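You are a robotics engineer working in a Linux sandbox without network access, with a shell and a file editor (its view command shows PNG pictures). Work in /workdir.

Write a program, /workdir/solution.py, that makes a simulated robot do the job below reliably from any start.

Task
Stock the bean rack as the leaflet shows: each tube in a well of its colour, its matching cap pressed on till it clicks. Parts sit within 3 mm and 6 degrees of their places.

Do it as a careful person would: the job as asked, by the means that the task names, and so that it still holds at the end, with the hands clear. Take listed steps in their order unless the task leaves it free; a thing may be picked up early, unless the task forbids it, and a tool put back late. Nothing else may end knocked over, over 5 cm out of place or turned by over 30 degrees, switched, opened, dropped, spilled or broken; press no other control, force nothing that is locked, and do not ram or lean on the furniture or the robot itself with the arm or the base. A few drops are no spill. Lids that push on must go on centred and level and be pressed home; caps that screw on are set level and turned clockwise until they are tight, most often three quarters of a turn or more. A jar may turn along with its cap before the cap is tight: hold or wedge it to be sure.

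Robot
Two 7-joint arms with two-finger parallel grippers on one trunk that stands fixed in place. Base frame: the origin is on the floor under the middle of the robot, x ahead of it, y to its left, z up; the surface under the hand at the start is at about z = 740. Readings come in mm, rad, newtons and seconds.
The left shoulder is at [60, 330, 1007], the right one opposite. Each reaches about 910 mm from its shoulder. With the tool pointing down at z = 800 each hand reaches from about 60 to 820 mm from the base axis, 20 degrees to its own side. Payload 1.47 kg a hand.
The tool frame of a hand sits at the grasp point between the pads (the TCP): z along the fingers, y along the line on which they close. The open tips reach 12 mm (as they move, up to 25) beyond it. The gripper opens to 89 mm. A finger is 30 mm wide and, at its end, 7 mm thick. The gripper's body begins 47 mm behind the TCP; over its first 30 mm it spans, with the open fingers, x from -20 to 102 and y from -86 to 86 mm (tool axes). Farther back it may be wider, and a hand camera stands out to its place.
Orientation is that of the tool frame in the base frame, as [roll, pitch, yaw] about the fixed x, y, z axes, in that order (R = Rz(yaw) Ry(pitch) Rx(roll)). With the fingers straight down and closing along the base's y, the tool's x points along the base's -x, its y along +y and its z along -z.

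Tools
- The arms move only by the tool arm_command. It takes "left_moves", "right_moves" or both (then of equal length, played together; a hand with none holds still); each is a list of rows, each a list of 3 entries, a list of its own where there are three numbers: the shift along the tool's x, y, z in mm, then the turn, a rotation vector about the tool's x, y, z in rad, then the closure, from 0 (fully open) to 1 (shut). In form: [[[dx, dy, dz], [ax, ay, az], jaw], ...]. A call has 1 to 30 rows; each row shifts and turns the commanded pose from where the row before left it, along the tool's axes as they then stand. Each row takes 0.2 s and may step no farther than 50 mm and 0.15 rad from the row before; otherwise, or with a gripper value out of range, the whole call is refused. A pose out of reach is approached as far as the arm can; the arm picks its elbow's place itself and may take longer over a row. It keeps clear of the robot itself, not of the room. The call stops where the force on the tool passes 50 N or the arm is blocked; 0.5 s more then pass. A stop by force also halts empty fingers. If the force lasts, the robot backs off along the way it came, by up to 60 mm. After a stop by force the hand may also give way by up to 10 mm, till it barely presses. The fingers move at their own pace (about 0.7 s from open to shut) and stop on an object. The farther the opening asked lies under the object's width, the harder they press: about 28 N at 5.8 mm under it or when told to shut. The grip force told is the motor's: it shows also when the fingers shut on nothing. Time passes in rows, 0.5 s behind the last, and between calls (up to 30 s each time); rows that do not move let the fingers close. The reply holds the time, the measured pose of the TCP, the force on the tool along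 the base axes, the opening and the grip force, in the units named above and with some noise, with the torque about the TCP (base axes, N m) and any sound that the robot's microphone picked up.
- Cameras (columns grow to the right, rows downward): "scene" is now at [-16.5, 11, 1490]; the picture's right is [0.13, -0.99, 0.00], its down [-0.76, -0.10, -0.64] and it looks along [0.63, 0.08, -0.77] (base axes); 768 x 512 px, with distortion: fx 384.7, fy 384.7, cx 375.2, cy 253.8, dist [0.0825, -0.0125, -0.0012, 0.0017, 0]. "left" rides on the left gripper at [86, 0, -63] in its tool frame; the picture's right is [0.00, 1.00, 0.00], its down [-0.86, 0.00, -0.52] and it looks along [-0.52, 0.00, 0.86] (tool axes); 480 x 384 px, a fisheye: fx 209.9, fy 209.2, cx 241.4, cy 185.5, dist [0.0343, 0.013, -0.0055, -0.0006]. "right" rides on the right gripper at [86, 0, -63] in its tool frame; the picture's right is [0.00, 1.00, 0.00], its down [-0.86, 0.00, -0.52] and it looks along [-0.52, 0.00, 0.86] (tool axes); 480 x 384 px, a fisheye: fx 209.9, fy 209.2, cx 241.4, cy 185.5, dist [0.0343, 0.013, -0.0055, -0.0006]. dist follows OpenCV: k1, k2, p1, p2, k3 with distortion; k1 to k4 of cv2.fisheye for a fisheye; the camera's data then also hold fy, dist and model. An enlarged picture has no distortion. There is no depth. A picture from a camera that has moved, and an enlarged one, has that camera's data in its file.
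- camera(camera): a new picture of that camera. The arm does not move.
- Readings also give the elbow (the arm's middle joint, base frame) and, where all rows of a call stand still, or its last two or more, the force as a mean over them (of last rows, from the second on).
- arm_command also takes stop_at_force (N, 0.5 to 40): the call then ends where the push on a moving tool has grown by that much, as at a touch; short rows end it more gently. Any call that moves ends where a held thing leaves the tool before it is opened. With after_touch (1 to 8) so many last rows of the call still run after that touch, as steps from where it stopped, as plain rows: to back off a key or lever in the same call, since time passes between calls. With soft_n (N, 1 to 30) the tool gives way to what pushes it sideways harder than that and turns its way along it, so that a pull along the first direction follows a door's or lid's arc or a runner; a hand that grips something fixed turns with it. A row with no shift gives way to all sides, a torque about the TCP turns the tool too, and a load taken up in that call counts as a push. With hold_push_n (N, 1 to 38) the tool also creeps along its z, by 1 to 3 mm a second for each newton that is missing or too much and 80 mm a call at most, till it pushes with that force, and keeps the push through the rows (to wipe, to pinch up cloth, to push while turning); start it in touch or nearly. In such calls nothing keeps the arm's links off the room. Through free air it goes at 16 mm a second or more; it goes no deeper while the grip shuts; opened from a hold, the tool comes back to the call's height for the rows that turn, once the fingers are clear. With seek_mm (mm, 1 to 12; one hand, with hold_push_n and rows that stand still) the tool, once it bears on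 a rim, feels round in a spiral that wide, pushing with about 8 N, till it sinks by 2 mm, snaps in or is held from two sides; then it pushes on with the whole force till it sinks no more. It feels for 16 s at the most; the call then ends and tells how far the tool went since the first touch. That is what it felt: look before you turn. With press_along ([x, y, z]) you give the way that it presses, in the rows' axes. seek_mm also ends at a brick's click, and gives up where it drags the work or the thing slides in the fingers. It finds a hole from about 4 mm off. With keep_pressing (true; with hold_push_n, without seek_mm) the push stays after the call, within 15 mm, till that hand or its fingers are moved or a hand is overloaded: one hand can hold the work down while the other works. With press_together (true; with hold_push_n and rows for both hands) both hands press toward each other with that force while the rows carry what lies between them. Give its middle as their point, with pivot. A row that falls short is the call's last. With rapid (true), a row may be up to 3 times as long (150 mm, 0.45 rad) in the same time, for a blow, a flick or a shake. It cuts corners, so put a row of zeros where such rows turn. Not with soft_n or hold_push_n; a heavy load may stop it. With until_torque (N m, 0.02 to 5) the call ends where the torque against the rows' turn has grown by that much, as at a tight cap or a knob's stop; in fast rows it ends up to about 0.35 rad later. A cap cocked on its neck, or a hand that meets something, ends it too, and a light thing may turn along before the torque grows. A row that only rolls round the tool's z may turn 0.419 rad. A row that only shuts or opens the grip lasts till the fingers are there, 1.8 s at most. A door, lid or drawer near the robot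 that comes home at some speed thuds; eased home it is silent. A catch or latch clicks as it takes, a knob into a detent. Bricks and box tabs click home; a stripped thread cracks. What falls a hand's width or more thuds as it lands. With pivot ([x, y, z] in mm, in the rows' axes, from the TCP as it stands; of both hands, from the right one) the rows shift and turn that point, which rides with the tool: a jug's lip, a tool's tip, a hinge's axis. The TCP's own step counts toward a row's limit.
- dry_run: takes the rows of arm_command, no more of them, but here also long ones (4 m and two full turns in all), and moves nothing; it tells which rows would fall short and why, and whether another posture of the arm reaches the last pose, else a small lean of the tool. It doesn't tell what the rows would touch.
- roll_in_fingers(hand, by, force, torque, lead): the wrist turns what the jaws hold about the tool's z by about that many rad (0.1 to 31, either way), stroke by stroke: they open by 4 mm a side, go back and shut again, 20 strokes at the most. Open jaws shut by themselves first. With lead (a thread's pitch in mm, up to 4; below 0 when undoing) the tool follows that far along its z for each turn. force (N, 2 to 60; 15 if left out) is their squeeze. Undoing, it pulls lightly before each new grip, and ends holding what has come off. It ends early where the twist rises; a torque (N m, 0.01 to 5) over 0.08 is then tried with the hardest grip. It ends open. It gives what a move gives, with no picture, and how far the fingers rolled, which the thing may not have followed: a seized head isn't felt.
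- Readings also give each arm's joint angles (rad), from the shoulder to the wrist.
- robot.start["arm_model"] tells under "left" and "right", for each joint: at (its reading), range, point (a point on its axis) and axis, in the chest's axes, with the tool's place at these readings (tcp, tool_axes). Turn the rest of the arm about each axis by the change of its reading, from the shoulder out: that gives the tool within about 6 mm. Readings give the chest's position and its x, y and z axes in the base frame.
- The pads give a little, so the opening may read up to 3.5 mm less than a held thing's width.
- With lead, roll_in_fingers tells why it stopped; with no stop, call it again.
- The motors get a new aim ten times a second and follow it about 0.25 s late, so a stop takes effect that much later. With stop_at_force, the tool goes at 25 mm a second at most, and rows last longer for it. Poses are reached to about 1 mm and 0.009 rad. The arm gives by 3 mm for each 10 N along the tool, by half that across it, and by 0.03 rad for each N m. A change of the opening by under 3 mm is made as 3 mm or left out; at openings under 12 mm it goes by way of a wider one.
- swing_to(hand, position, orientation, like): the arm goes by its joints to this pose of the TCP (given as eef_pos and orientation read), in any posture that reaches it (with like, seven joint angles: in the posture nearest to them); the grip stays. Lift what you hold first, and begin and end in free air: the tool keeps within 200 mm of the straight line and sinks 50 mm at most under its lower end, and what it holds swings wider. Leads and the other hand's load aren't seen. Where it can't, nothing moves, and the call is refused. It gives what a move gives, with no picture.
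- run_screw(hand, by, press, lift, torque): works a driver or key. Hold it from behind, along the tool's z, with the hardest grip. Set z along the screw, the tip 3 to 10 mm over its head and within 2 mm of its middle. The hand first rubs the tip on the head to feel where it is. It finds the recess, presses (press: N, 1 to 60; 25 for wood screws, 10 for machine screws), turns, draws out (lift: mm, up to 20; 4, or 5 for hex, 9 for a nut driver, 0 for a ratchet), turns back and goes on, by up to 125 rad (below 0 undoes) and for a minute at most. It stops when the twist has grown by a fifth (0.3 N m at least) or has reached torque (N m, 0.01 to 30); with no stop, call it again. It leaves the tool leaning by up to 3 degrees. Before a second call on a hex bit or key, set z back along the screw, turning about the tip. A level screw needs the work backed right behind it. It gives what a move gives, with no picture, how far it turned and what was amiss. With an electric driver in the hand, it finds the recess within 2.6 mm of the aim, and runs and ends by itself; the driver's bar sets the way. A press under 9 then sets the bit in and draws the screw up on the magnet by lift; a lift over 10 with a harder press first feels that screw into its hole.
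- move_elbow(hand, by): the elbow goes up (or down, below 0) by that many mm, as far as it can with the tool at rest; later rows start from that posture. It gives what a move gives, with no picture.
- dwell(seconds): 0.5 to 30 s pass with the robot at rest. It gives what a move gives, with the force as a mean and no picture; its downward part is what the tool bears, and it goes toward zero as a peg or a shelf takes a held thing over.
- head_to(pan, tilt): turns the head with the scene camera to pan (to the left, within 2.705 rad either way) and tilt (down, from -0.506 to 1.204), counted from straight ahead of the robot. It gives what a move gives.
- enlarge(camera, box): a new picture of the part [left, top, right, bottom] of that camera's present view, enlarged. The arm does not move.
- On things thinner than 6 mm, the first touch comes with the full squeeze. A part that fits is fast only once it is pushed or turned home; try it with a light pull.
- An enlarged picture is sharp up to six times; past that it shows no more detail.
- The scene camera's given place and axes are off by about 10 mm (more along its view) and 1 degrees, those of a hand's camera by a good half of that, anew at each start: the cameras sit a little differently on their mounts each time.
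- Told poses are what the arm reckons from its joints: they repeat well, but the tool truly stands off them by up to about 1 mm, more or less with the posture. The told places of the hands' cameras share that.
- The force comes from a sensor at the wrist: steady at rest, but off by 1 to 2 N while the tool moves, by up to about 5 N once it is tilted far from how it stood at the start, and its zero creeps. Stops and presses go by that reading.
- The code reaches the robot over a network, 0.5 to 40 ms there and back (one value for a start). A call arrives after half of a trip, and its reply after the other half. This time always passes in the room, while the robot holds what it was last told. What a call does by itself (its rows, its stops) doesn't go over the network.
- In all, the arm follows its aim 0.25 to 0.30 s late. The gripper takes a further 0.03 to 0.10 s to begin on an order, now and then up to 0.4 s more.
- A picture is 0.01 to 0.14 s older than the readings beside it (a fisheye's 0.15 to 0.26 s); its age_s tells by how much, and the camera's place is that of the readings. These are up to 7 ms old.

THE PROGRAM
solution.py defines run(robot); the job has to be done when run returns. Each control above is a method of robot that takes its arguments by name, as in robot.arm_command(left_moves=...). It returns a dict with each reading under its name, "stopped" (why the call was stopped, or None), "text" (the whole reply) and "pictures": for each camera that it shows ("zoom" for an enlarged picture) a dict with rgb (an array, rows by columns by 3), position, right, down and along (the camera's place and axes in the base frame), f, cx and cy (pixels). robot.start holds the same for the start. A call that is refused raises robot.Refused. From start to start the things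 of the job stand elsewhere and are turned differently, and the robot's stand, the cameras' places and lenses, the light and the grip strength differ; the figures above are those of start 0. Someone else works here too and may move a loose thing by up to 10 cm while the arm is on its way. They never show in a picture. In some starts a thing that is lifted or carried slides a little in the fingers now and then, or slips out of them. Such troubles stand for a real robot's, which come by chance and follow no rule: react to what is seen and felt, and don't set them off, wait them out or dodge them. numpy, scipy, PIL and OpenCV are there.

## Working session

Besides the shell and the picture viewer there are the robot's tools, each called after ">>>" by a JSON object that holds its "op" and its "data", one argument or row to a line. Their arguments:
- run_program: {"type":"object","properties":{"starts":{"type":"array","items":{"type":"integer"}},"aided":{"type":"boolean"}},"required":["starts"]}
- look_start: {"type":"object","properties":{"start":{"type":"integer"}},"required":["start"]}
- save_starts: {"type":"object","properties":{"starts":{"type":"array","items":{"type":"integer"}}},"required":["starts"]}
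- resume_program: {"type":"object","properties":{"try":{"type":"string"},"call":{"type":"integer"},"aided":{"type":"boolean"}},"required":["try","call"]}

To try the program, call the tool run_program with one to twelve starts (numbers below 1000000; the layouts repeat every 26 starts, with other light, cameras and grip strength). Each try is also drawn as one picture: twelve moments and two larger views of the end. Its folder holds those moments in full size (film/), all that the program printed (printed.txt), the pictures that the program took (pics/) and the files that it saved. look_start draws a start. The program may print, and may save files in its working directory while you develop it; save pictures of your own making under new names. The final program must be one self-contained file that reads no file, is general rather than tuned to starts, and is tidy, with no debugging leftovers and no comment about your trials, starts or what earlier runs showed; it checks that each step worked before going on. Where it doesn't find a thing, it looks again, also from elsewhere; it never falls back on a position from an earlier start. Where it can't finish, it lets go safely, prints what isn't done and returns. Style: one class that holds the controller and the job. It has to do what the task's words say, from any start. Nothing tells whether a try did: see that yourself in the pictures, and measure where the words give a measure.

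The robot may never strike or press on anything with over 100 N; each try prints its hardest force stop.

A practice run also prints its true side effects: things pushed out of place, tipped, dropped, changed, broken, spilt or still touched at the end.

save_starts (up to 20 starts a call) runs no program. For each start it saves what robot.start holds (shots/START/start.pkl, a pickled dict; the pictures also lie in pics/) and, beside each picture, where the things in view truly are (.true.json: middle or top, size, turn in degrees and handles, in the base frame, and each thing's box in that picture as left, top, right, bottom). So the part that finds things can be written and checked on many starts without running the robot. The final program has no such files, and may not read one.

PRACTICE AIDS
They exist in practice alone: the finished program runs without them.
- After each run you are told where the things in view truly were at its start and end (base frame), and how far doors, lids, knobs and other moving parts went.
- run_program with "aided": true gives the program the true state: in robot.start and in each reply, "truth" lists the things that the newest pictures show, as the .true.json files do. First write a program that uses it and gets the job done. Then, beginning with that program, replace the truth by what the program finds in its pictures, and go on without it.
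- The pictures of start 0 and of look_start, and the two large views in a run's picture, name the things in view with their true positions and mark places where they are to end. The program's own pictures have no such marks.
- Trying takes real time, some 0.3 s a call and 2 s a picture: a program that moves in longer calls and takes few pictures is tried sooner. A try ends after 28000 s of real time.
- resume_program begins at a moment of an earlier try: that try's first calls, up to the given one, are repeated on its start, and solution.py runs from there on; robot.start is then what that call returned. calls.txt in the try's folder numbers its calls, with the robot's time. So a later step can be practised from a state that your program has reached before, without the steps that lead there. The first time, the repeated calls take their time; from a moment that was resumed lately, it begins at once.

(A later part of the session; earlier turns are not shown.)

```bash
cd /workdir/dev && cat src/00_head.py src/10_camera.py
```

```text
"""Stock the bean rack as its leaflet shows.

The leaflet's order: the outer, then the inner tubes of the high row, their caps in the same order,
the tubes of the low row, their caps, the mister and last the funnel.

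Lengths are in mm and poses in the base frame. A part is a body of revolution, placed by the middle
of its underside (base) and the unit vector towards its top (axis).
"""
from itertools import combinations, product
from types import SimpleNamespace as Record

import cv2
import numpy as np
from scipy.optimize import least_squares
from scipy.spatial.transform import Rotation

UP = np.array([0.0, 0.0, 1.0])
SIDE = {"left": 1, "right": -1}
COLOURS = ("red", "green", "blue")

# The furniture and the rack. The rack's x runs along it, its y towards the high row.
TABLE_Z = 740.0
BOARD_SIZE, BOARD_HEIGHT = 216.0, 10.0
COLLAR_RADIUS, COLLAR_HEIGHT = 21.5, 10.0
WOOD_RGB = np.array([1.34, 1.0, 0.67])
WORK_AREA = np.array([[x, y, z] for x in (190, 970) for y in (-720, 760) for z in (TABLE_Z, TABLE_Z + 150)])
LEAFLET_AREA = np.array([[x, y, z] for x in (620, 1050) for y in (-480, 480) for z in (TABLE_Z, TABLE_Z + 340)])
LEAFLET_WIDTH, LEAFLET_LEAN = 423.0, np.radians(29.5)
RACK_HALF = np.array([138.0, 56.0])
HIGH_TIER, LOW_TIER, WELL_DEPTH = 46.0, 28.0, 18.0
WELLS = np.array([[54.0 * (i - 1.5), 28.0, HIGH_TIER] for i in range(4)]
                 + [[54.0 * (i - 2), -28.0, LOW_TIER] for i in range(5)])
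RINGED_WELLS = (0, 1, 2, 3, 5, 6, 7)
RING_RADII = (17.0, 21.9)
STEPS = (("tube", (0, 3)), ("tube", (1, 2)), ("cap", (0, 3)), ("cap", (1, 2)),
         ("tube", (5, 6, 7)), ("cap", (5, 6, 7)), ("mister", (4,)), ("funnel", (8,)))
SEATS = [(kind, well) for kind, wells in STEPS for well in wells]
CAP_OVERLAP = 11.5
PRESS_GAP, HARDEST_PRESS = 6.0, 43.0
TRIES = 6

# The parts. solid: cylinders (from, to, radius) that enclose it; grips: those that it is taken by;
# mark: the one that it is measured by;
# skin: cones (from, radius, to, radius, look, weight) that it is recognised by.
SHAPES = {
    "tube": Record(height=98.0, solid=[(0, 98, 15.3)], grips=[(14, 98, 15.0)], mark=(47.9, 66.1, 15.2),
                   skin=[(48, 15.3, 66, 15.3, "own", 1.0), (5, 11, 46, 11, "dark", 0.3),
                         (68, 11, 80, 11, "dark", 0.3), (90, 9, 98, 9, "dark", -0.3)]),
    "cap": Record(height=17.0, solid=[(0, 17, 18.0)], grips=[(0, 17, 18.0)], mark=(0.0, 16.6, 17.6),
                  skin=[(0, 17.6, 17, 17.6, "own", 1.0), (17, 17.6, 17, 0, "own", 1.0), (0, 0, 0, 17.6, "own", 1.0)]),
    "mister": Record(height=92.0, solid=[(0, 63, 15.2), (63, 80, 10.0), (80, 92, 6.5)],
                     grips=[(20, 57, 15.0), (66, 80, 9.5)], mark=(25.0, 47.0, 15.2),
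                     skin=[(25, 15.2, 47, 15.2, "label", 1.0), (0, 15, 25, 15, "amber", 0.7),
                           (47, 15, 57, 15, "amber", 0.7), (57, 15, 65, 9.5, "amber", 0.7), (0, 0, 0, 15, "amber", 0.7),
                           (66, 9.5, 80, 9.5, "black", 1.0), (81, 6.5, 92, 6.5, "black", 1.0),
                           (80, 9.5, 92, 0, "black", 0.5)]),
    "funnel": Record(height=46.0, solid=[(0, 24, 15.0), (24, 31, 20.0), (31, 46, 25.0)],
                     grips=[(38, 46, 25.0)], mark=(46.0, 46.0, 22.5),
                     skin=[(46, 24, 46, 0, "grey", 1.0), (0, 15, 22, 15, "mirror", 0.8),
                           (22, 15, 38, 25, "mirror", 0.8), (38, 25, 46, 25, "mirror", 0.8)]),
}

# The hand, in its tool frame.
CAMERA_AT = np.array([86.0, 0.0, -63.0])
CAMERA_AXES = np.array([[0.0, -0.857, -0.515], [1.0, 0.0, 0.0], [0.0, -0.515, 0.857]])
CLEAR_SIGHT = np.array([-0.242, 0.0, 0.970])
FULL_OPENING = 88.8
FINGER_PLAY = 8.0
# Boxes (x, y and z from and to). A finger's are measured outward from its pad and from its tip.
FINGER_BOXES = [(-16, 16, 0, 7.3, -39.5, 0), (-8.5, 8.5, 7.3, 14.3, -46, -8.5), (-14.5, 14.5, 4, 17.5, -53, -39.5),
                (-10, 10, 17, 26, -60, -45), (-10, 10, 26, 35, -68, -53), (-7, 7, 35, 51, -80, -63)]
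BODY_BOXES = [(-22, 30, -52, 52, -77, -47), (-37, 37, -52, 52, -150, -77), (-56, -33, -25, 25, -120, -83),
              (76, 107, -14, 14, -90, -57), (36, 80, -6, 6, -125, -80), (-50, 50, -50, 50, -185, -150),
              (-40, 40, -40, 40, -310, -185)]
LEANS = np.radians([0, *(sign * lean for lean in (10, 20, 32, 45, 55, 70, 90, 110, 124, 135) for sign in (1, -1))])
STEEPEST_TILT = np.radians(60)
FULL_STRETCH = 636.0
FINGERS_DOWN = np.diag([1.0, -1.0, -1.0])

# The left arm; the right one is its mirror image. Views are offsets of the hand's camera from what it looks at.
SHOULDER = np.array([60.0, 330.0, 1007.0])
PARKING = np.array([330.0, 520.0, 1030.0])
CRUISING_Z = TABLE_Z + 135
UP_AND_IN = np.array([0.0, -0.8, 0.0, 0.4, 0.0, 0.0, 0.0])
HEAD_TILT = 0.86
CALIBRATION_VIEWS = ((-60, 130, 290, 1.2), (-140, 0, 210, 0.0), (-90, -110, 260, -1.2), (-60, 140, 340, 0.0))
SURVEY_VIEWS = ((-110, -220, 330), (-90, 240, 330))

# Heights of everything on the table are mapped in 1 mm cells, widened by each of these margins.
MAP_ORIGIN, MAP_SHAPE = np.array([100.0, -850.0]), (1020, 1700)
MARGINS = (1, 3, 6, 10, 22)
MARGIN_COSTS = np.array([np.inf, 4.0, 1.5, 0.5, 0.0])


def unit(vector):
    vector = np.asarray(vector, float)
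    return vector / np.maximum(np.linalg.norm(vector, axis=-1, keepdims=True), 1e-9)


def turn(rotation_vector):
    return Rotation.from_rotvec(rotation_vector).as_matrix()


def angle_between(a, b):
    return np.arccos(np.clip(np.sum(unit(a) * unit(b), axis=-1), -1, 1))


def shortest_turn(a, b):
    """The rotation that takes direction a to direction b."""
    return turn(unit(np.cross(a, b)) * angle_between(a, b)[..., None])


def frame_along(axis):
    """Axes (columns) whose z is the given direction and whose y is level."""
    y = unit(np.cross(UP, axis) + [0.0, 1e-7, 0.0])
    return np.stack([np.cross(y, axis), y, axis], axis=-1)


def circle(count, start=0.0, span=2 * np.pi):
    """Unit vectors in the xy plane, spread evenly over an arc."""
    angles = start + span * (np.arange(count) + 0.5) / count
    return np.column_stack([np.cos(angles), np.sin(angles), np.zeros(count)])


def box_points(boxes, spacing):
    """Points on the surfaces of boxes."""
    clouds = []
    for box in np.reshape(boxes, (-1, 3, 2)):
        ticks = [np.linspace(low, high, int(np.ceil((high - low) / spacing)) + 1) for low, high in box]
        grid = np.array(list(product(*ticks)))
        clouds.append(grid[np.any((grid == box[:, 0]) | (grid == box[:, 1]), axis=1)])
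    return np.vstack(clouds)


def sample(image, pixels):
    """Bilinear values of an image at pixels of any shape (..., 2); NaN outside it."""
    flat = np.nan_to_num(pixels, nan=-9).reshape(-1, 2).clip(-9, 3e4).astype(np.float32)
    grid = np.pad(flat, ((0, -len(flat) % 1024), (0, 0))).reshape(-1, 1024, 2)
    values = cv2.remap(image, grid, None, cv2.INTER_LINEAR, borderValue=(np.nan,) * 4)
    return values.reshape(-1, *image.shape[2:])[:len(flat)].reshape(*pixels.shape[:-1], *image.shape[2:])


class BeanRackStocker:
    """Sees, plans and moves. A failed action raises RuntimeError, and its step is then tried afresh."""

    def __init__(self, robot):
        self.robot = robot
        self.reading = dict(robot.start)
        self.random = np.random.default_rng(1)
        self.lenses = dict(robot.start["pictures"])
        self.mount = {camera: np.zeros(6) for camera in ("scene", *SIDE)}
        self.gains = {}
        self.jaw = {hand: 0.0 for hand in SIDE}
        self.clicks = 0
        self.held = {hand: None for hand in SIDE}
        self.parked = set()
        self.rack = None
        self.leaflet = None
        self.boards = []
        self.collars = []
        self.bare_table = None
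        self.loose = []
        self.stocked = {}
        self.clicked = set()
        self.setbacks = 0

    def call(self, control, **arguments):
        reply = getattr(self.robot, control)(**arguments)
        self.reading.update(reply)
        self.clicks += any(line.startswith("heard") and ("snap" in line or "click" in line)
                           for line in reply["text"].splitlines())
        return reply

    def pose(self, hand):
        axes = Rotation.from_euler("xyz", self.reading[hand + "_orientation"]).as_matrix()
        return np.array(self.reading[hand + "_eef_pos"]), axes

    # ------------------------------------------------------------------ pictures

    def told_camera(self, camera):
        if camera in SIDE:
            position, axes = self.pose(camera)
            return position + axes @ CAMERA_AT, axes @ CAMERA_AXES
        lens = self.lenses[camera]
        return lens["position"], np.column_stack([lens["right"], lens["down"], lens["along"]])

    def true_camera(self, camera, told):
        """A camera's place and axes, with the error of its mount taken out."""
        position, axes = told
        return position + axes @ self.mount[camera][:3], axes @ turn(self.mount[camera][3:])

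    def lens_box(self, camera, low, high):
        """The box of the distorted picture whose enlargement covers these undistorted directions."""
        lens = self.lenses[camera]
        grid = np.stack(np.meshgrid(*np.linspace(low, high, 7).T), axis=-1).reshape(-1, 2)
        matrix = np.array([[lens["f"], 0, lens["cx"]], [0, lens["fy"], lens["cy"]], [0, 0, 1]])
        if lens["model"] == "fisheye":
            pixels = cv2.fisheye.distortPoints(grid[None], matrix, lens["dist"])
        else:
            rays = np.column_stack([grid, np.ones(len(grid))])
            pixels = cv2.projectPoints(rays, np.zeros(3), np.zeros(3), matrix, lens["dist"])[0]
        u, v = np.moveaxis(pixels.reshape(7, 7, 2), 2, 0)
        size = np.array(lens["rgb"].shape[1::-1])
        first = np.clip([u[:, 0].max() - 2, v[0].max() - 2], 0, size - 12)
        last = np.clip([u[:, -1].min() + 2, v[-1].min() + 2], first + 12, size)
        return [float(edge) for edge in (*first, *last)]

    def look(self, camera, points, tiles=(1, 1)):
        """An undistorted view that shows the points, pieced together from enlarged pictures."""
        self.call("dwell", seconds=0.5)
        position, axes = self.true_camera(camera, self.told_camera(camera))
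        seen = (points - position) @ axes
        field = np.array([1.3, 1.1] if camera in SIDE else [0.92, 0.62])
        directions = np.clip(seen[:, :2] / np.maximum(seen[:, 2:], 1.0), -field, field)
        low, high = directions.min(axis=0), directions.max(axis=0)
        step = (high - low) / tiles
        pictures = []
        for index in np.ndindex(*tiles):
            box = self.lens_box(camera, low + step * index, low + step * index + step)
            pictures.append(self.call("enlarge", camera=camera, box=box)["pictures"]["zoom"])
        picture = pictures[0] if len(pictures) == 1 else self.stitch(pictures, low, high)
        return self.make_view(camera, picture)

    @staticmethod
    def stitch(pictures, low, high):
        """Blend enlarged pictures of one camera, which share their axes, into one."""
        f = np.median([picture["f"] for picture in pictures])
        size = tuple(int(extent) + 2 for extent in (high - low) * f)
        centre = -low * f
        total, weights = np.zeros((*size[::-1], 3), np.float32), np.zeros(size[::-1], np.float32)
        for picture in pictures:
            scale = f / picture["f"]
            shift = centre - scale * np.array([picture["cx"], picture["cy"]])
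            warp = np.column_stack([np.eye(2) * scale, shift])
            rows, columns = (np.minimum(np.arange(n), np.arange(n)[::-1]) for n in picture["rgb"].shape[:2])
            weight = cv2.warpAffine(np.minimum.outer(rows, columns).astype(np.float32), warp, size)
            total += weight[..., None] * cv2.warpAffine(picture["rgb"], warp, size, borderMode=cv2.BORDER_REPLICATE)
            weights += weight
        rgb = np.where(weights[..., None] > 0, total / np.maximum(weights, 1e-6)[..., None], np.nan)
        return dict(pictures[-1], rgb=rgb, f=f, cx=centre[0], cy=centre[1])

    def make_view(self, camera, picture):
        """A view balanced in colour and brightness on the table's wood, as this camera first saw it."""
        rgb = picture["rgb"].astype(np.float32)
        if camera not in self.gains:
            pixels = rgb[::4, ::4].reshape(-1, 3)
            warmth = (pixels[:, 0] - pixels[:, 2]) / (pixels[:, 0] + pixels[:, 2] + 1)
            wood = pixels[(np.abs(warmth - 0.34) < 0.14) & (pixels[:, 1] > 0.62 * pixels[:, 0])]
            self.gains[camera] = 130 * WOOD_RGB / np.median(wood, axis=0)
        told = picture["position"], np.column_stack([picture["right"], picture["down"], picture["along"]])
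        return Record(camera=camera, told=told, f=picture["f"], centre=np.array([picture["cx"], picture["cy"]]),
                      rgb=(rgb * self.gains[camera]).astype(np.float32), maps={})

    def eye(self, view):
        return self.true_camera(view.camera, view.told)[0]

    def project(self, view, points):
        position, axes = self.true_camera(view.camera, view.told)
        seen = (points - position) @ axes
        return seen[..., :2] / np.maximum(seen[..., 2:], 1e-3) * view.f + view.centre

    def shows(self, view, point):
        """Whether a point and what lies within 20 mm of it are in a view."""
        pixels = self.project(view, point + np.vstack([np.eye(3), -np.eye(3)]) * 20)
        return bool(np.isfinite(sample(view.rgb, pixels)).all())

    def rays(self, view, pixels):
        axes = self.true_camera(view.camera, view.told)[1]
        flat = (np.asarray(pixels, float) - view.centre) / view.f
        return unit(np.concatenate([flat, np.ones_like(flat[..., :1])], axis=-1) @ axes.T)

    def at_height(self, view, pixels, z):
        eye, rays = self.eye(view), self.rays(view, pixels)
        return eye + rays * (z - eye[2]) / np.minimum(rays[..., 2:], -1e-3)

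    def pixels_per_mm(self, view, point):
        position, axes = self.true_camera(view.camera, view.told)
        return view.f / max((point - position) @ axes[:, 2], 20.0)

    def cue(self, view, look):
        """How much each pixel has a certain look, from -1 to 1."""
        if look not in view.maps:
            view.maps[look] = np.clip(self.raw_cue(view, look), -1, 1).astype(np.float32)
        return view.maps[look]

    def raw_cue(self, view, look):
        red, green, blue = cv2.split(cv2.GaussianBlur(view.rgb, (0, 0), 0.6))
        light = (red + green + blue) / 3
        warmth = (red - blue) / (red + blue + 8)
        if look == "red":
            return ((red - green - np.abs(green - blue)) / (red + 25) - 0.34) / 0.2
        if look == "green":
            return ((green - np.maximum(red, blue)) / (green + 20) - 0.03) / 0.2
        if look == "blue":
            return ((blue - np.maximum(red, green)) / (blue + 20) - 0.13) / 0.2
        if look == "ring":
            return np.max([self.cue(view, colour) for colour in COLOURS], axis=0)
        if look == "amber":
            return np.minimum((warmth - 0.5) / 0.1, -self.cue(view, "red"))
        if look == "board":
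            return np.minimum((green / (red + 1) - 0.805) / 0.03, (warmth - 0.17) / 0.04)
        if look == "grey":
            return np.minimum((0.19 - warmth) / 0.08, -self.cue(view, "ring"))
        if look == "shade":
            return -np.log((light + 10) / 110) / 2
        if look == "label":
            return np.minimum((0.25 - warmth) / 0.08, np.minimum((light - 70) / 25, -self.cue(view, "ring")))
        if look == "black":
            return np.minimum((0.25 - warmth) / 0.1, (85 - light) / 25)
        size = int(45 * self.pixels_per_mm(view, self.at_height(view, np.array(light.shape[::-1]) / 2, TABLE_Z))) | 1
        around = cv2.morphologyEx(cv2.blur(np.nan_to_num(light), (5, 5)), cv2.MORPH_CLOSE, np.ones((size, size)))
        return (0.68 - light / (around + 1)) / 0.15

    def covered(self, view, bodies):
        """The mask of pixels that show any of the convex bodies, each given by its corners."""
        mask = np.zeros(view.rgb.shape[:2], np.uint8)
        position, axes = self.true_camera(view.camera, view.told)
        for corners in bodies:
            corners = corners[(corners - position) @ axes[:, 2] > 15]
            if len(corners) > 2:
                cv2.fillConvexPoly(mask, cv2.convexHull(self.project(view, corners).round().astype(np.int32)), 1)
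        return mask > 0

    # ------------------------------------------------------------------ fitting outlines to edges

    def trace(self, view, points, tangents, outwards, look, reach):
        """Seek the edge beside each outline point, up to reach mm away, where a look ends.

        Returns the points, the normal of the plane through the eye and the edge, each point's distance
        to that plane and whether an edge was there."""
        normals = unit(np.cross(points - self.eye(view), tangents))
        normals *= np.sign(np.sum(normals * outwards, axis=1, keepdims=True))
        step = max(0.5 / self.pixels_per_mm(view, points.mean(axis=0)), reach / 40)
        offsets = np.arange(-round(reach / step) - 5, round(reach / step) + 6) * step
        pixels = self.project(view, points[:, None] + normals[:, None] * offsets[:, None])
        profile = sample(self.cue(view, "shade" if look == "any" else look), pixels)
        drop = np.nan_to_num(profile[:, :-8] - profile[:, 8:])
        drop = np.abs(drop) if look == "any" else drop
        rows, peak = np.arange(len(points)), np.argmax(drop * (1 - 0.3 * (offsets[4:-4] / reach) ** 2), axis=1)
        found = (drop[rows, peak] > (0.07 if look in ("shade", "any") else 0.6)) & (peak > 0) & (peak < drop.shape[1] - 1)
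        window = peak[:, None] + np.arange(9)
        colours = np.nan_to_num(sample(view.rgb, pixels[rows[:, None], window]))
        slope = np.einsum("nkc,nc->nk", np.diff(colours, axis=1), colours[:, -1] - colours[:, 0])
        slope = np.maximum(slope - 0.25 * slope.max(axis=1, keepdims=True), 0) + 1e-9
        return points, normals, np.sum(slope * (offsets[window[:, 1:]] - step / 2), axis=1) / slope.sum(axis=1), found

    def fit(self, views, outline_of, origin, axes, slack, reaches, slack_axes=np.eye(3)):
        """Move a body's frame till its outline lies on the edges in the views.

        outline_of(origin, axes, eye) gives the pieces of the outline; slack is the expected error of the
        first guess (three shifts, three turns). Also returns the share of the outline on an edge in each view."""
        first_origin, first_axes, shares = origin, axes, []
        basis = np.kron(np.eye(2), slack_axes)
        stiffness = basis / np.square(slack) @ basis.T
        for reach in reaches:
            traces = [(index, self.trace(view, *piece, reach)) for index, view in enumerate(views)
                      for piece in outline_of(origin, axes, self.eye(view))]
            owners = np.concatenate([np.full(len(trace[0]), index) for index, trace in traces])
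            points, normals, misses, found = (np.concatenate(column) for column in zip(*(t for _, t in traces)))
            jacobian = np.hstack([normals, np.cross(points - origin, normals)])
            moved = np.concatenate([origin - first_origin, Rotation.from_matrix(axes @ first_axes.T).as_rotvec()])
            trust = found * np.array([1.0 if view.camera in SIDE else 0.15 for view in views])[owners]
            change = np.zeros(6)
            for scale in (reach, reach / 2, reach / 4, reach / 4):
                weights = trust / (1 + ((misses - jacobian @ change) / scale) ** 2) ** 2 / (0.3 + scale) ** 2
                change = np.linalg.solve((jacobian.T * weights) @ jacobian + stiffness,
                                         (jacobian.T * weights) @ misses - stiffness @ moved)
            origin, axes = origin + change[:3], turn(change[3:]) @ axes
            on_edge = found & (np.abs(misses - jacobian @ change) < 0.55 * reach)
            shares = np.bincount(owners, on_edge) / np.bincount(owners)
        return origin, axes, shares
```

```bash
cd /workdir/dev && cat src/20_scene.py src/30_parts.py
```

```text
    # ------------------------------------------------------------------ the rack, the leaflet and the table

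    def on_rack(self, points):
        return self.rack.origin + np.asarray(points) @ self.rack.axes.T

    @staticmethod
    def ring_outline(origin, axes, _eye):
        radial = np.tile(circle(32), (2 * len(RINGED_WELLS), 1))
        centres = np.repeat(WELLS[list(RINGED_WELLS)], 64, axis=0)
        radii = np.tile(np.repeat(RING_RADII, 32), len(RINGED_WELLS))[:, None]
        outwards = radial * np.sign(radii - np.mean(RING_RADII))
        points = origin + (centres + radii * radial) @ axes.T
        return [(points, np.cross(UP, radial) @ axes.T, outwards @ axes.T, "ring")]

    def ring_match(self, view, origins, yaws):
        """How well the pattern of rings, at each origin and yaw, matches the colours in a view."""
        scale = self.pixels_per_mm(view, origins.mean(axis=0))
        colourful = cv2.GaussianBlur((self.cue(view, "ring") > 0).astype(np.float32), (0, 0), 2 * scale)
        spots = WELLS[list(RINGED_WELLS), None] + np.vstack([circle(10) * np.mean(RING_RADII), circle(2) * 3])
        match = 0.0
        for ring in spots:
            points = origins[:, None] + ring @ turn(np.outer(-yaws, UP))
            values = np.nan_to_num(sample(colourful, self.project(view, points)))
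            match += np.sqrt(np.maximum(values[:, :10].mean(axis=1) - values[:, 10:].mean(axis=1), 0))
        return match

    def best_ring_pose(self, view, origins, yaws):
        """Climb from the best of the given rack poses to the best match near them."""
        for spread in (6.0, 4.0, 2.5, 1.5, 0.0):
            match = self.ring_match(view, origins, yaws)
            best = np.repeat(np.argsort(-match)[:20], 40)
            noise = self.random.normal(size=(len(best), 3)) * spread
            origins, yaws = origins[best] + noise * [1, 1, 0], yaws[best] + noise[:, 2] / 70
        return origins[0], turn(UP * yaws[0])

    def find_rack(self, view):
        """Seek the rack anywhere in a view; its rings' colours are read the first time."""
        _, _, stats, centres = cv2.connectedComponentsWithStats((self.cue(view, "ring") > 0).astype(np.uint8))
        spots = self.at_height(view, centres[1:][stats[1:, cv2.CC_STAT_AREA] > 40], TABLE_Z + HIGH_TIER)
        spots = spots[np.all((spots > WORK_AREA[0]) & (spots < WORK_AREA[-1]), axis=1)]
        yaws = np.arange(0, 2 * np.pi, 0.06)
        wells = np.einsum("nij,wj->wni", turn(np.outer(yaws, UP)), WELLS[list(RINGED_WELLS)] * [1, 1, 0] + UP * HIGH_TIER)
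        origins = (spots[:, None, None] - wells).reshape(-1, 3)
        if not len(origins):
            raise RuntimeError("no rack in view")
        origin, axes = self.best_ring_pose(view, origins, np.resize(yaws, len(origins)))
        origin, axes, shares = self.fit([view], self.ring_outline, origin, axes, [9, 9, 0.1, 1e-4, 1e-4, 0.1], (3, 2))
        if shares[0] < 0.25:
            raise RuntimeError("no rack in view")
        colours = self.rack.colours if self.rack else {}
        self.rack = Record(origin=origin, axes=axes, colours=colours)
        for well in set(RINGED_WELLS) - set(colours):
            pixels = self.project(view, self.on_rack(WELLS[well] + circle(40) * np.mean(RING_RADII)))
            colours[well] = max(COLOURS, key=lambda colour: np.sum(sample(self.cue(view, colour), pixels) > 0))

    def follow_rack(self, view):
        """Update the rack's pose on the rings that a view shows. Returns how much higher it seems to stand."""
        points = self.ring_outline(self.rack.origin, self.rack.axes, None)[0][0]
        rays = points[:, None] + unit(self.eye(view) - points)[:, None] * np.arange(2, 200, 6.0)[:, None]
        visible = np.isfinite(sample(view.rgb, self.project(view, points))[:, 0])
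        for part in self.stocked_parts() + [self.held_part(hand) for hand in SIDE if self.held[hand]]:
            visible &= self.distance_to(part, rays).min(axis=1) > 0.5
        if visible.sum() < 30:
            return 0.0

        def visible_outline(*frame):
            return [(*(column[visible] for column in piece[:3]), piece[3]) for piece in self.ring_outline(*frame)]

        slack = [2.5, 2.5, 0.8, 1e-4, 1e-4, 0.01]
        origin, axes, shares = self.fit([view], visible_outline, self.rack.origin, self.rack.axes, slack, (3, 2, 1.2, 1))
        if shares[0] < 0.4:
            raise RuntimeError("the rack is no longer where it was")
        self.rack.origin, self.rack.axes = np.append(origin[:2], TABLE_Z), turn(UP * np.arctan2(axes[1, 0], axes[0, 0]))
        return origin[2] - TABLE_Z

    def rings_seen(self, view):
        """The middles of the rings in the told frame of the view's camera, or None if they do not show."""
        yaw = np.arctan2(self.rack.axes[1, 0], self.rack.axes[0, 0])
        noise = self.random.normal(size=(1500, 3))
        origin, axes = self.best_ring_pose(view, self.rack.origin + noise * [18, 18, 0], yaw + noise[:, 2] * 0.04)
        slack = [30, 30, 30, 0.05, 0.05, 0.08]
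        origin, axes, shares = self.fit([view], self.ring_outline, origin, axes, slack, (5, 3, 2, 1.2, 1.0))
        if shares[0] < 0.45:
            return None
        position, camera_axes = self.true_camera(view.camera, view.told)
        return (origin + WELLS[list(RINGED_WELLS)] @ axes.T - position) @ camera_axes

    def calibrate(self, views):
        """Find the rack's pose and the mounts' errors that make all these views of the rack agree."""
        sightings = [(view, rings) for view in views if (rings := self.rings_seen(view)) is not None]
        cameras = sorted({view.camera for view, _ in sightings})
        expected = np.array([6.0, 6.0, 8.0, 0.012, 0.012, 0.012])

        def misfit(values):
            self.rack.origin, self.rack.axes = np.append(values[:2], TABLE_Z), turn(UP * values[2])
            self.mount.update(zip(cameras, values[3:].reshape(-1, 6) * expected))
            terms = [values[3:] * 0.7]
            for view, rings in sightings:
                position, axes = self.true_camera(view.camera, view.told)
                terms.append((position + rings @ axes.T - self.on_rack(WELLS[list(RINGED_WELLS)])).ravel())
            return np.concatenate(terms)

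        yaw = np.arctan2(self.rack.axes[1, 0], self.rack.axes[0, 0])
        guess = np.concatenate([self.rack.origin[:2], [yaw], *(self.mount[camera] / expected for camera in cameras)])
        misses = misfit(least_squares(misfit, guess, loss="soft_l1", x_scale="jac").x)[6 * len(cameras):]
        if len(sightings) < len(views) - 1 or np.sqrt(np.mean(misses ** 2)) > 1.2:
            raise RuntimeError("the views of the rack do not agree")

    def find_leaflet(self, view):
        """The leaflet is the pale four-sided sheet that stands on the table, leaning back."""
        light = np.nan_to_num(view.rgb.mean(axis=2)) * (self.cue(view, "grey") > 0)
        for share in (0.7, 0.6, 0.8, 0.5):
            pale = (light > share * np.percentile(light, 98)).astype(np.uint8)
            contours, _ = cv2.findContours(cv2.morphologyEx(pale, cv2.MORPH_CLOSE, np.ones((5, 5))),
                                           cv2.RETR_EXTERNAL, cv2.CHAIN_APPROX_SIMPLE)
            for contour in sorted(contours, key=cv2.contourArea, reverse=True)[:3]:
                hull = cv2.convexHull(contour).astype(np.float32)
                if len(hull) < 4:
                    continue
                quad = cv2.approxPolyN(hull, 4).reshape(4, 2)
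                filled = cv2.contourArea(contour) / cv2.contourArea(quad)
                quad = quad[np.argsort(quad[:, 1])]
                top, foot = (pair[np.argsort(pair[:, 0])] for pair in (quad[:2], quad[2:]))
                foot, rays, eye = self.at_height(view, foot, TABLE_Z + 2), self.rays(view, top), self.eye(view)
                along = unit(foot[1] - foot[0])
                normal = turn(-along * LEAFLET_LEAN) @ np.cross(along, UP)
                corners = np.vstack([foot, eye + rays * ((foot[0] - eye) @ normal / (rays @ normal))[:, None]])
                widths = np.linalg.norm(corners[1::2] - corners[::2], axis=1)
                if filled > 0.7 and np.abs(widths - LEAFLET_WIDTH).max() < 35:
                    self.leaflet = Record(corners=corners, along=along, normal=normal)
                    return
        raise RuntimeError("no leaflet in view")

    def plan_view(self, view, image, z):
        """An image of the view as it would look from above at height z: 2 mm a pixel, x down the rows."""
        x, y = np.meshgrid(np.arange(0, 1200, 2.0), np.arange(-1000, 1000, 2.0), indexing="ij")
        return sample(image, self.project(view, np.stack([x, y, np.full_like(x, z)], axis=-1)))

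    @staticmethod
    def from_plan(cells):
        return np.asarray(cells, float)[..., ::-1] * 2 + [0, -1000]

    def map_boards(self, views):
        """Find the two square boards that the parts came on, and the wooden collars on them."""
        top, size = TABLE_Z + BOARD_HEIGHT, int(BOARD_SIZE / 2)
        votes = np.nan_to_num([self.plan_view(view, self.cue(view, "board"), top) for view in views], nan=-1)
        votes = np.sort(votes, axis=0)[-2:].mean(axis=0).astype(np.float32)
        self.boards, inside = [], np.zeros(votes.shape, np.uint8)
        rows, middle, squares = slice(200, 450), int(self.rack.origin[1] + 1000) // 2, []
        for degrees in range(-45, 45):
            kernel = np.zeros((size * 3 // 2 + 1,) * 2, np.float32)
            box = cv2.boxPoints(((0, 0), (size, size), degrees))
            cv2.fillConvexPoly(kernel, np.round(16 * (box + len(kernel) // 2)).astype(np.int32), 1, shift=4)
            match = cv2.filter2D(votes, -1, kernel / kernel.sum())[rows]
            for side, columns in enumerate((slice(middle - 240, middle), slice(middle, middle + 240))):
                _, best, _, cell = cv2.minMaxLoc(match[:, columns])
                squares.append((side, best, box + cell + [columns.start, rows.start]))
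        for side in (0, 1):
            _, best, box = max((square for square in squares if square[0] == side), key=lambda square: square[1])
            if best > -0.2:
                self.boards.append(self.from_plan(box))
                cv2.fillConvexPoly(inside, box.astype(np.int32), 1)
        radius = 2 * np.hypot(*np.mgrid[-14:15, -14:15])
        rim, beside = np.abs(radius - 19) < 1.3, (np.abs(radius - 14.5) < 1.3) | (np.abs(radius - 23.5) < 1.3)
        kernel = (beside / beside.sum() - rim / rim.sum()).astype(np.float32)
        response = 0
        for view in views:
            shade = self.plan_view(view, self.cue(view, "shade"), top + COLLAR_HEIGHT)
            shade = np.nan_to_num(shade - cv2.blur(np.nan_to_num(shade), (15, 15)))
            response = response + cv2.filter2D(np.clip(shade, -0.08, 0.08), -1, kernel) / len(views)
        peaks = (response == cv2.dilate(response, np.ones((17, 17)))) & (response > 0.017) & (inside > 0)
        self.collars = list(self.from_plan(np.argwhere(peaks)[:, ::-1]))

    def map_bare_table(self, view):
        """For each spot of the plan, how far the table's wood lies bare around it."""
        red, green, blue = cv2.split(cv2.GaussianBlur(self.plan_view(view, view.rgb, TABLE_Z), (0, 0), 1.5))
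        wood = (np.abs(green - 0.745 * red) < 0.07 * red) & (np.abs(blue - 0.5 * red) < 0.11 * red) & (green > 62)
        self.bare_table = 2 * cv2.distanceTransform(np.pad(wood, 1).astype(np.uint8), cv2.DIST_L2, 5)[1:-1, 1:-1]

    # ------------------------------------------------------------------ the parts

    @staticmethod
    def posed(part, base, axis):
        return Record(kind=part.kind, colour=part.colour, base=np.array(base, float), axis=unit(axis))

    def within(self, part, origin, axes):
        """A part's pose in the frame with this origin and these axes."""
        return self.posed(part, (part.base - origin) @ axes, part.axis @ axes)

    def out_of(self, part, origin, axes):
        """The pose in the base frame of a part that is given in the frame with this origin and these axes."""
        return self.posed(part, origin + axes @ part.base, axes @ part.axis)

    def stocked_parts(self):
        return [self.out_of(part, self.rack.origin, self.rack.axes) for part in self.stocked.values()]

    def held_part(self, hand):
        return self.out_of(self.held[hand], *self.pose(hand))

    @staticmethod
    def name(part):
        return f"{part.colour} {part.kind}" if part.colour else part.kind

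    @staticmethod
    def mark_middle(part):
        return part.base + part.axis * np.mean(SHAPES[part.kind].mark[:2])

    @staticmethod
    def hull_points(part, margin=0.0):
        rim = circle(12) @ frame_along(part.axis).T
        return np.vstack([part.base + part.axis * height + rim * (radius + margin)
                          for start, end, radius in SHAPES[part.kind].solid for height in (start - margin, end + margin)])

    @staticmethod
    def lowest_z(kind, bases, axes):
        slant = np.sqrt(np.maximum(1 - axes[..., 2] ** 2, 0))
        return bases[..., 2] + np.min([axes[..., 2] * height - slant * radius
                                       for start, end, radius in SHAPES[kind].solid for height in (start, end)], axis=0)

    @staticmethod
    def distance_to(part, points):
        """How far points lie outside a part."""
        along = (points - part.base) @ part.axis
        across = np.linalg.norm(points - part.base - along[..., None] * part.axis, axis=-1)
        return np.min([np.hypot(np.maximum(across - radius, 0), along - np.clip(along, start, end))
                       for start, end, radius in SHAPES[part.kind].solid], axis=0)

    @staticmethod
    def outline(part, base, axis, eye):
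        """The edges of a part that an eye sees, in pieces: points, tangents, outward directions and look."""
        start, end, radius = SHAPES[part.kind].mark
        height = (eye - base) @ axis
        towards = eye - base - axis * height
        distance = max(np.linalg.norm(towards), 1e-6)
        limit = np.arccos(min(radius / distance, 1.0))
        near, far = circle(24, -0.92 * limit, 1.84 * limit), circle(24, limit, 2 * (np.pi - limit))

        def rim(arc, level, size, outwards, look):
            return arc * size + UP * level, np.cross(UP, arc), np.broadcast_to(outwards, arc.shape), look

        def flanks(low, first, high, last, look):
            grazing = np.arccos(np.clip((first + (last - first) * (height - low) / (high - low)) / distance, -1, 1))
            sides, shares = np.repeat(circle(2, -2 * grazing, 4 * grazing), 8, axis=0), np.tile(np.linspace(0.1, 0.9, 8), 2)
            line = sides * (last - first) + UP * (high - low)
            return sides * first + UP * low + line * shares[:, None], line, sides, look

        look = part.colour or "label"
        if part.kind == "funnel":
            pieces = [flanks(*cone[:4], "any") for cone in SHAPES["funnel"].skin[1:3]]
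            if height - end > 0.25 * distance:
                pieces.append(rim(circle(64), end, radius, circle(64), "shade"))
            else:
                pieces += [rim(near, end, 25.0, UP, "any"), rim(far if height < 0 else near, 0.0, 15.0, far, "any")]
        else:
            pieces = [flanks(start, radius, end, radius, look)]
            for level, outwards in ((start, -UP), (end, UP)):
                if part.kind == "cap" and (height - level) * outwards[2] > 0:
                    pieces += [rim(far, level, radius, far, look), rim(near, level, radius, -near, "shade")]
                else:
                    pieces.append(rim(near, level, radius, outwards, look))
        frame = np.array([towards / distance, np.cross(axis, towards / distance), axis])
        return [(base + points @ frame, tangents @ frame, outwards @ frame, look) for points, tangents, outwards, look in pieces]

    def measure(self, part, views, slack, reaches, slack_axes=np.eye(3)):
        """Refine a part's pose on its edges. The result's shares tell how much of it each view shows."""
        middle = np.mean(SHAPES[part.kind].mark[:2])
        origin, axes, shares = self.fit(
            views, lambda origin, frame, eye: self.outline(part, origin - frame[:, 2] * middle, frame[:, 2], eye),
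            self.mark_middle(part), frame_along(part.axis), slack, reaches, slack_axes)
        measured = self.posed(part, origin - axes[:, 2] * middle, axes[:, 2])
        measured.shares = shares
        return measured

    def at_rest(self, part, views):
        """Measure a loose part; one that stands or lies flat is put exactly on the table or the board."""
        part = self.measure(part, views, [3, 3, 3, 0.15, 0.15, 0.15], (3, 2, 2))
        level = np.array([*unit(part.axis[:2]), 0.0])
        for axis, limit in ((UP, 0.18), (-UP, 0.18), (level, 0.06)):
            base = self.mark_middle(part) - axis * np.mean(SHAPES[part.kind].mark[:2])
            gaps = TABLE_Z + np.array([0.0, BOARD_HEIGHT]) - self.lowest_z(part.kind, base, axis)
            if angle_between(part.axis, axis) < limit and np.abs(gaps).min() < 4:
                flat = self.posed(part, base + UP * gaps[np.argmin(np.abs(gaps))], axis)
                return self.measure(flat, views, [3, 3, 1e-3, 1e-5, 1e-5, 0.1], (2, 2))
        return part

    @staticmethod
    def skin_points(kind):
        """Patches of a part's surface, by look: their places, normals, areas and weights in its own frame."""
        patches = {}
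        for start, first, end, last, look, weight in SHAPES[kind].skin:
            length = np.hypot(end - start, last - first)
            count = int(np.ceil(length / (12 if look == "dark" else 6.5)))
            for row in range(count):
                share = (row + 0.5) / count
                radius = first + share * (last - first)
                rim = circle(int(np.clip(radius, 5, 18)), row)
                normals = (rim * (end - start) + UP * (first - last)) / length
                area = np.full(len(rim), 2 * np.pi * radius / len(rim) * length / count)
                places = rim * radius + UP * (start + share * (end - start))
                patches.setdefault(look, []).append(np.column_stack([places, normals, area * weight]))
        return {look: np.vstack(rows) for look, rows in patches.items()}

    def evidence(self, part, skin, bases, axes, views):
        """For each pose and view, the area that looks as the part would, less the area that does not,
        and the most that this could be."""
        frames = frame_along(axes).transpose(0, 2, 1)
        score, most = np.zeros((2, len(bases), len(views)))
        for look, patches in skin.items():
            points, normals = bases[:, None] + patches[:, :3] @ frames, patches[:, 3:6] @ frames
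            for index, view in enumerate(views):
                sight = unit(self.eye(view) - points)
                facing = np.maximum(np.einsum("npi,npi->np", sight, normals), 0)
                weights = facing * patches[:, 6]
                if look == "mirror":
                    weights = weights * (2 * facing * normals[..., 2] - sight[..., 2] > 0.15)
                cue = self.free_cue(view, {"own": part.colour, "mirror": "grey"}.get(look, look))
                values = sample(cue, self.project(view, points))
                score[:, index] += np.nansum(values * weights, axis=1)
                most[:, index] += np.sum(np.abs(weights) * np.isfinite(values), axis=1)
        return score, most

    def free_cue(self, view, look):
        """A cue, slightly blurred, that says nothing where the known things of that look are."""
        if ("free", look) not in view.maps:
            cue = self.cue(view, look).copy()
            stocked = self.stocked_parts()
            known = [self.hull_points(part, 2.0) for part in stocked
                     if part.kind == "cap" and part.colour == look or look not in COLOURS]
            if look in COLOURS:
                band = np.vstack([circle(12) * 17 + UP * height for height in SHAPES["tube"].mark[:2]])
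                known += [part.base + band for part in stocked if (part.kind, part.colour) == ("tube", look)]
                known += [self.on_rack(WELLS[well] + circle(16) * 24)
                          for well, colour in self.rack.colours.items() if colour == look]
            elif look != "amber":
                known += [self.leaflet.corners, self.rack_corners()]
            mask = self.covered(view, known)
            cue[mask] = np.minimum(cue[mask], -0.15)
            view.maps["free", look] = cv2.GaussianBlur(cue, (0, 0), 1.0)
        return view.maps["free", look]

    def rack_corners(self):
        return self.on_rack([[*(RACK_HALF + 2) * signs, z] for signs in product((-1, 1), repeat=2) for z in (0, HIGH_TIER)])

    def over_table(self, place):
        return bool(np.all(place > WORK_AREA[0] - 5) and np.all(place < WORK_AREA[-1]) and self.leaflet_distance(place) > 5)

    def blobs(self, view, mask):
        """The middles of the blobs in a mask that may be of a part, the largest first."""
        mask = cv2.morphologyEx(mask.astype(np.uint8), cv2.MORPH_OPEN, np.ones((2, 2)))
        _, _, stats, centres = cv2.connectedComponentsWithStats(mask)
        scales = np.array([self.pixels_per_mm(view, spot) for spot in self.at_height(view, centres, TABLE_Z + 30)])
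        areas = stats[:, cv2.CC_STAT_AREA] / scales ** 2
        return centres[[index for index in np.argsort(-areas) if 35 < areas[index] < 5000]]

    def sightings(self, views, look):
        """Places over the table where blobs of one look in two views meet."""
        blobs = [(self.eye(view), self.rays(view, self.blobs(view, self.free_cue(view, look) > 0))) for view in views]
        places = []
        for (eye_a, rays_a), (eye_b, rays_b) in combinations(blobs, 2):
            for ray_a, ray_b in product(rays_a, rays_b):
                ranges = np.linalg.lstsq(np.column_stack([ray_a, -ray_b]), eye_b - eye_a, rcond=None)[0]
                near_a, near_b = eye_a + ray_a * ranges[0], eye_b + ray_b * ranges[1]
                places.append((np.linalg.norm(near_a - near_b), (near_a + near_b) / 2))
        return [place for miss, place in sorted(places, key=lambda entry: entry[0]) if miss < 22 and self.over_table(place)]

    def best_pose(self, part, place, views):
        """Let a swarm of poses around a place climb to the one that the views support best."""
        skin, middle, count = self.skin_points(part.kind), np.mean(SHAPES[part.kind].mark[:2]), 120

        def worth(middles, axes):
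            bases = middles - axes * middle
            sunk = np.maximum(TABLE_Z - 2 - self.lowest_z(part.kind, bases, axes), 0)
            return self.evidence(part, skin, bases, axes, views)[0].sum(axis=1) - 40 * sunk

        axes = unit(self.random.normal(size=(count, 3)) + 0.4 * UP)
        axes[:15] = UP
        axes[15:55, 2] = 0
        middles, axes = place + self.random.normal(size=(count, 3)) * 3, unit(axes)
        middles[:15, 2] += np.linspace(-8, 16, 15)
        if part.kind == "funnel":
            middles += axes * self.random.uniform(0, 30, (count, 1))
        middles[:, 2] += np.maximum(TABLE_Z - self.lowest_z(part.kind, middles - axes * middle, axes), 0)
        scores = worth(middles, axes)
        for spread in np.geomspace(6, 0.8, 16):
            new_middles = middles + self.random.normal(size=middles.shape) * spread * self.random.random((len(axes), 1))
            new_axes = unit(axes + self.random.normal(size=axes.shape) * spread / 25 * self.random.random((len(axes), 1)))
            new_scores = worth(new_middles, new_axes)
            better = new_scores > scores
            middles[better], axes[better], scores[better] = new_middles[better], new_axes[better], new_scores[better]
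            order = np.argsort(-scores)
            order = np.concatenate([order[:len(order) * 3 // 4], order[:len(order) // 6]])
            middles, axes, scores = middles[order], axes[order], scores[order]
        return self.posed(part, middles[0] - axes[0] * middle, axes[0]), scores[0]

    def rated(self, part, views):
        """Measure a guess, and rate it by the area that looks right (score) and by its edges (support)."""
        part = self.at_rest(part, views)
        part.score = self.evidence(part, self.skin_points(part.kind), part.base[None], part.axis[None], views)[0].sum()
        part.support = np.sort(part.shares)[-2:].mean()
        return part

    def part_at(self, kinds, colour, place, views):
        """The part that best explains what the views show at a place, or None."""
        part, score = max((self.best_pose(Record(kind=kind, colour=colour), place, views) for kind in kinds),
                          key=lambda entry: entry[1])
        if score < 100:
            return None
        axes = [part.axis] + [UP] * bool(part.axis[2] > 0.85)
        if part.kind == "cap":
            axes = [part.axis * np.sign(part.axis[2] + 1e-9), UP, *unit(UP + 0.5 * circle(5))]
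        middle = np.mean(SHAPES[part.kind].mark[:2])
        guesses = [self.posed(part, self.mark_middle(part) - axis * middle, axis) for axis in axes]
        part = max((self.rated(guess, views) for guess in guesses), key=lambda guess: guess.shares.sum())
        return part if part.support > 0.45 and part.score > 100 else None

    def find_parts(self, views):
        """Update the list of loose parts: follow the known ones that the views cover, and seek new ones."""
        unseen = [part for part in self.loose if sum(self.shows(view, self.mark_middle(part)) for view in views) < 2]
        followed = [self.rated(part, views) for part in self.loose if not any(part is other for other in unseen)]
        found = [part for part in followed if part.shares.max() > 0.55 and part.support > 0.3]
        for look, kinds in [(colour, ("tube", "cap")) for colour in COLOURS] + [("label", ("mister",)), ("grey", ("funnel",))]:
            tried = []
            for place in self.sightings(views, look):
                sure = [part for part in found + unseen if part.support > 0.6]
                if (all(self.distance_to(part, place) > 4 for part in sure)
                        and all(np.linalg.norm(place - other) > 14 for other in tried)):
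                    tried.append(place)
                    found += filter(None, [self.part_at(kinds, look if look in COLOURS else None, place, views)])
        self.loose = []
        for part in sorted(found, key=lambda part: -part.score * part.support) + unseen:
            core = part.base + np.outer(np.linspace(0.15, 0.85, 5) * SHAPES[part.kind].height, part.axis)
            twins = sum(self.name(other) == self.name(part) for other in self.loose + self.stocked_parts())
            if (all(self.distance_to(other, core).min() > 5 for other in self.loose)
                    and twins < max(list(self.rack.colours.values()).count(part.colour), 1)):
                self.loose.append(part)
```

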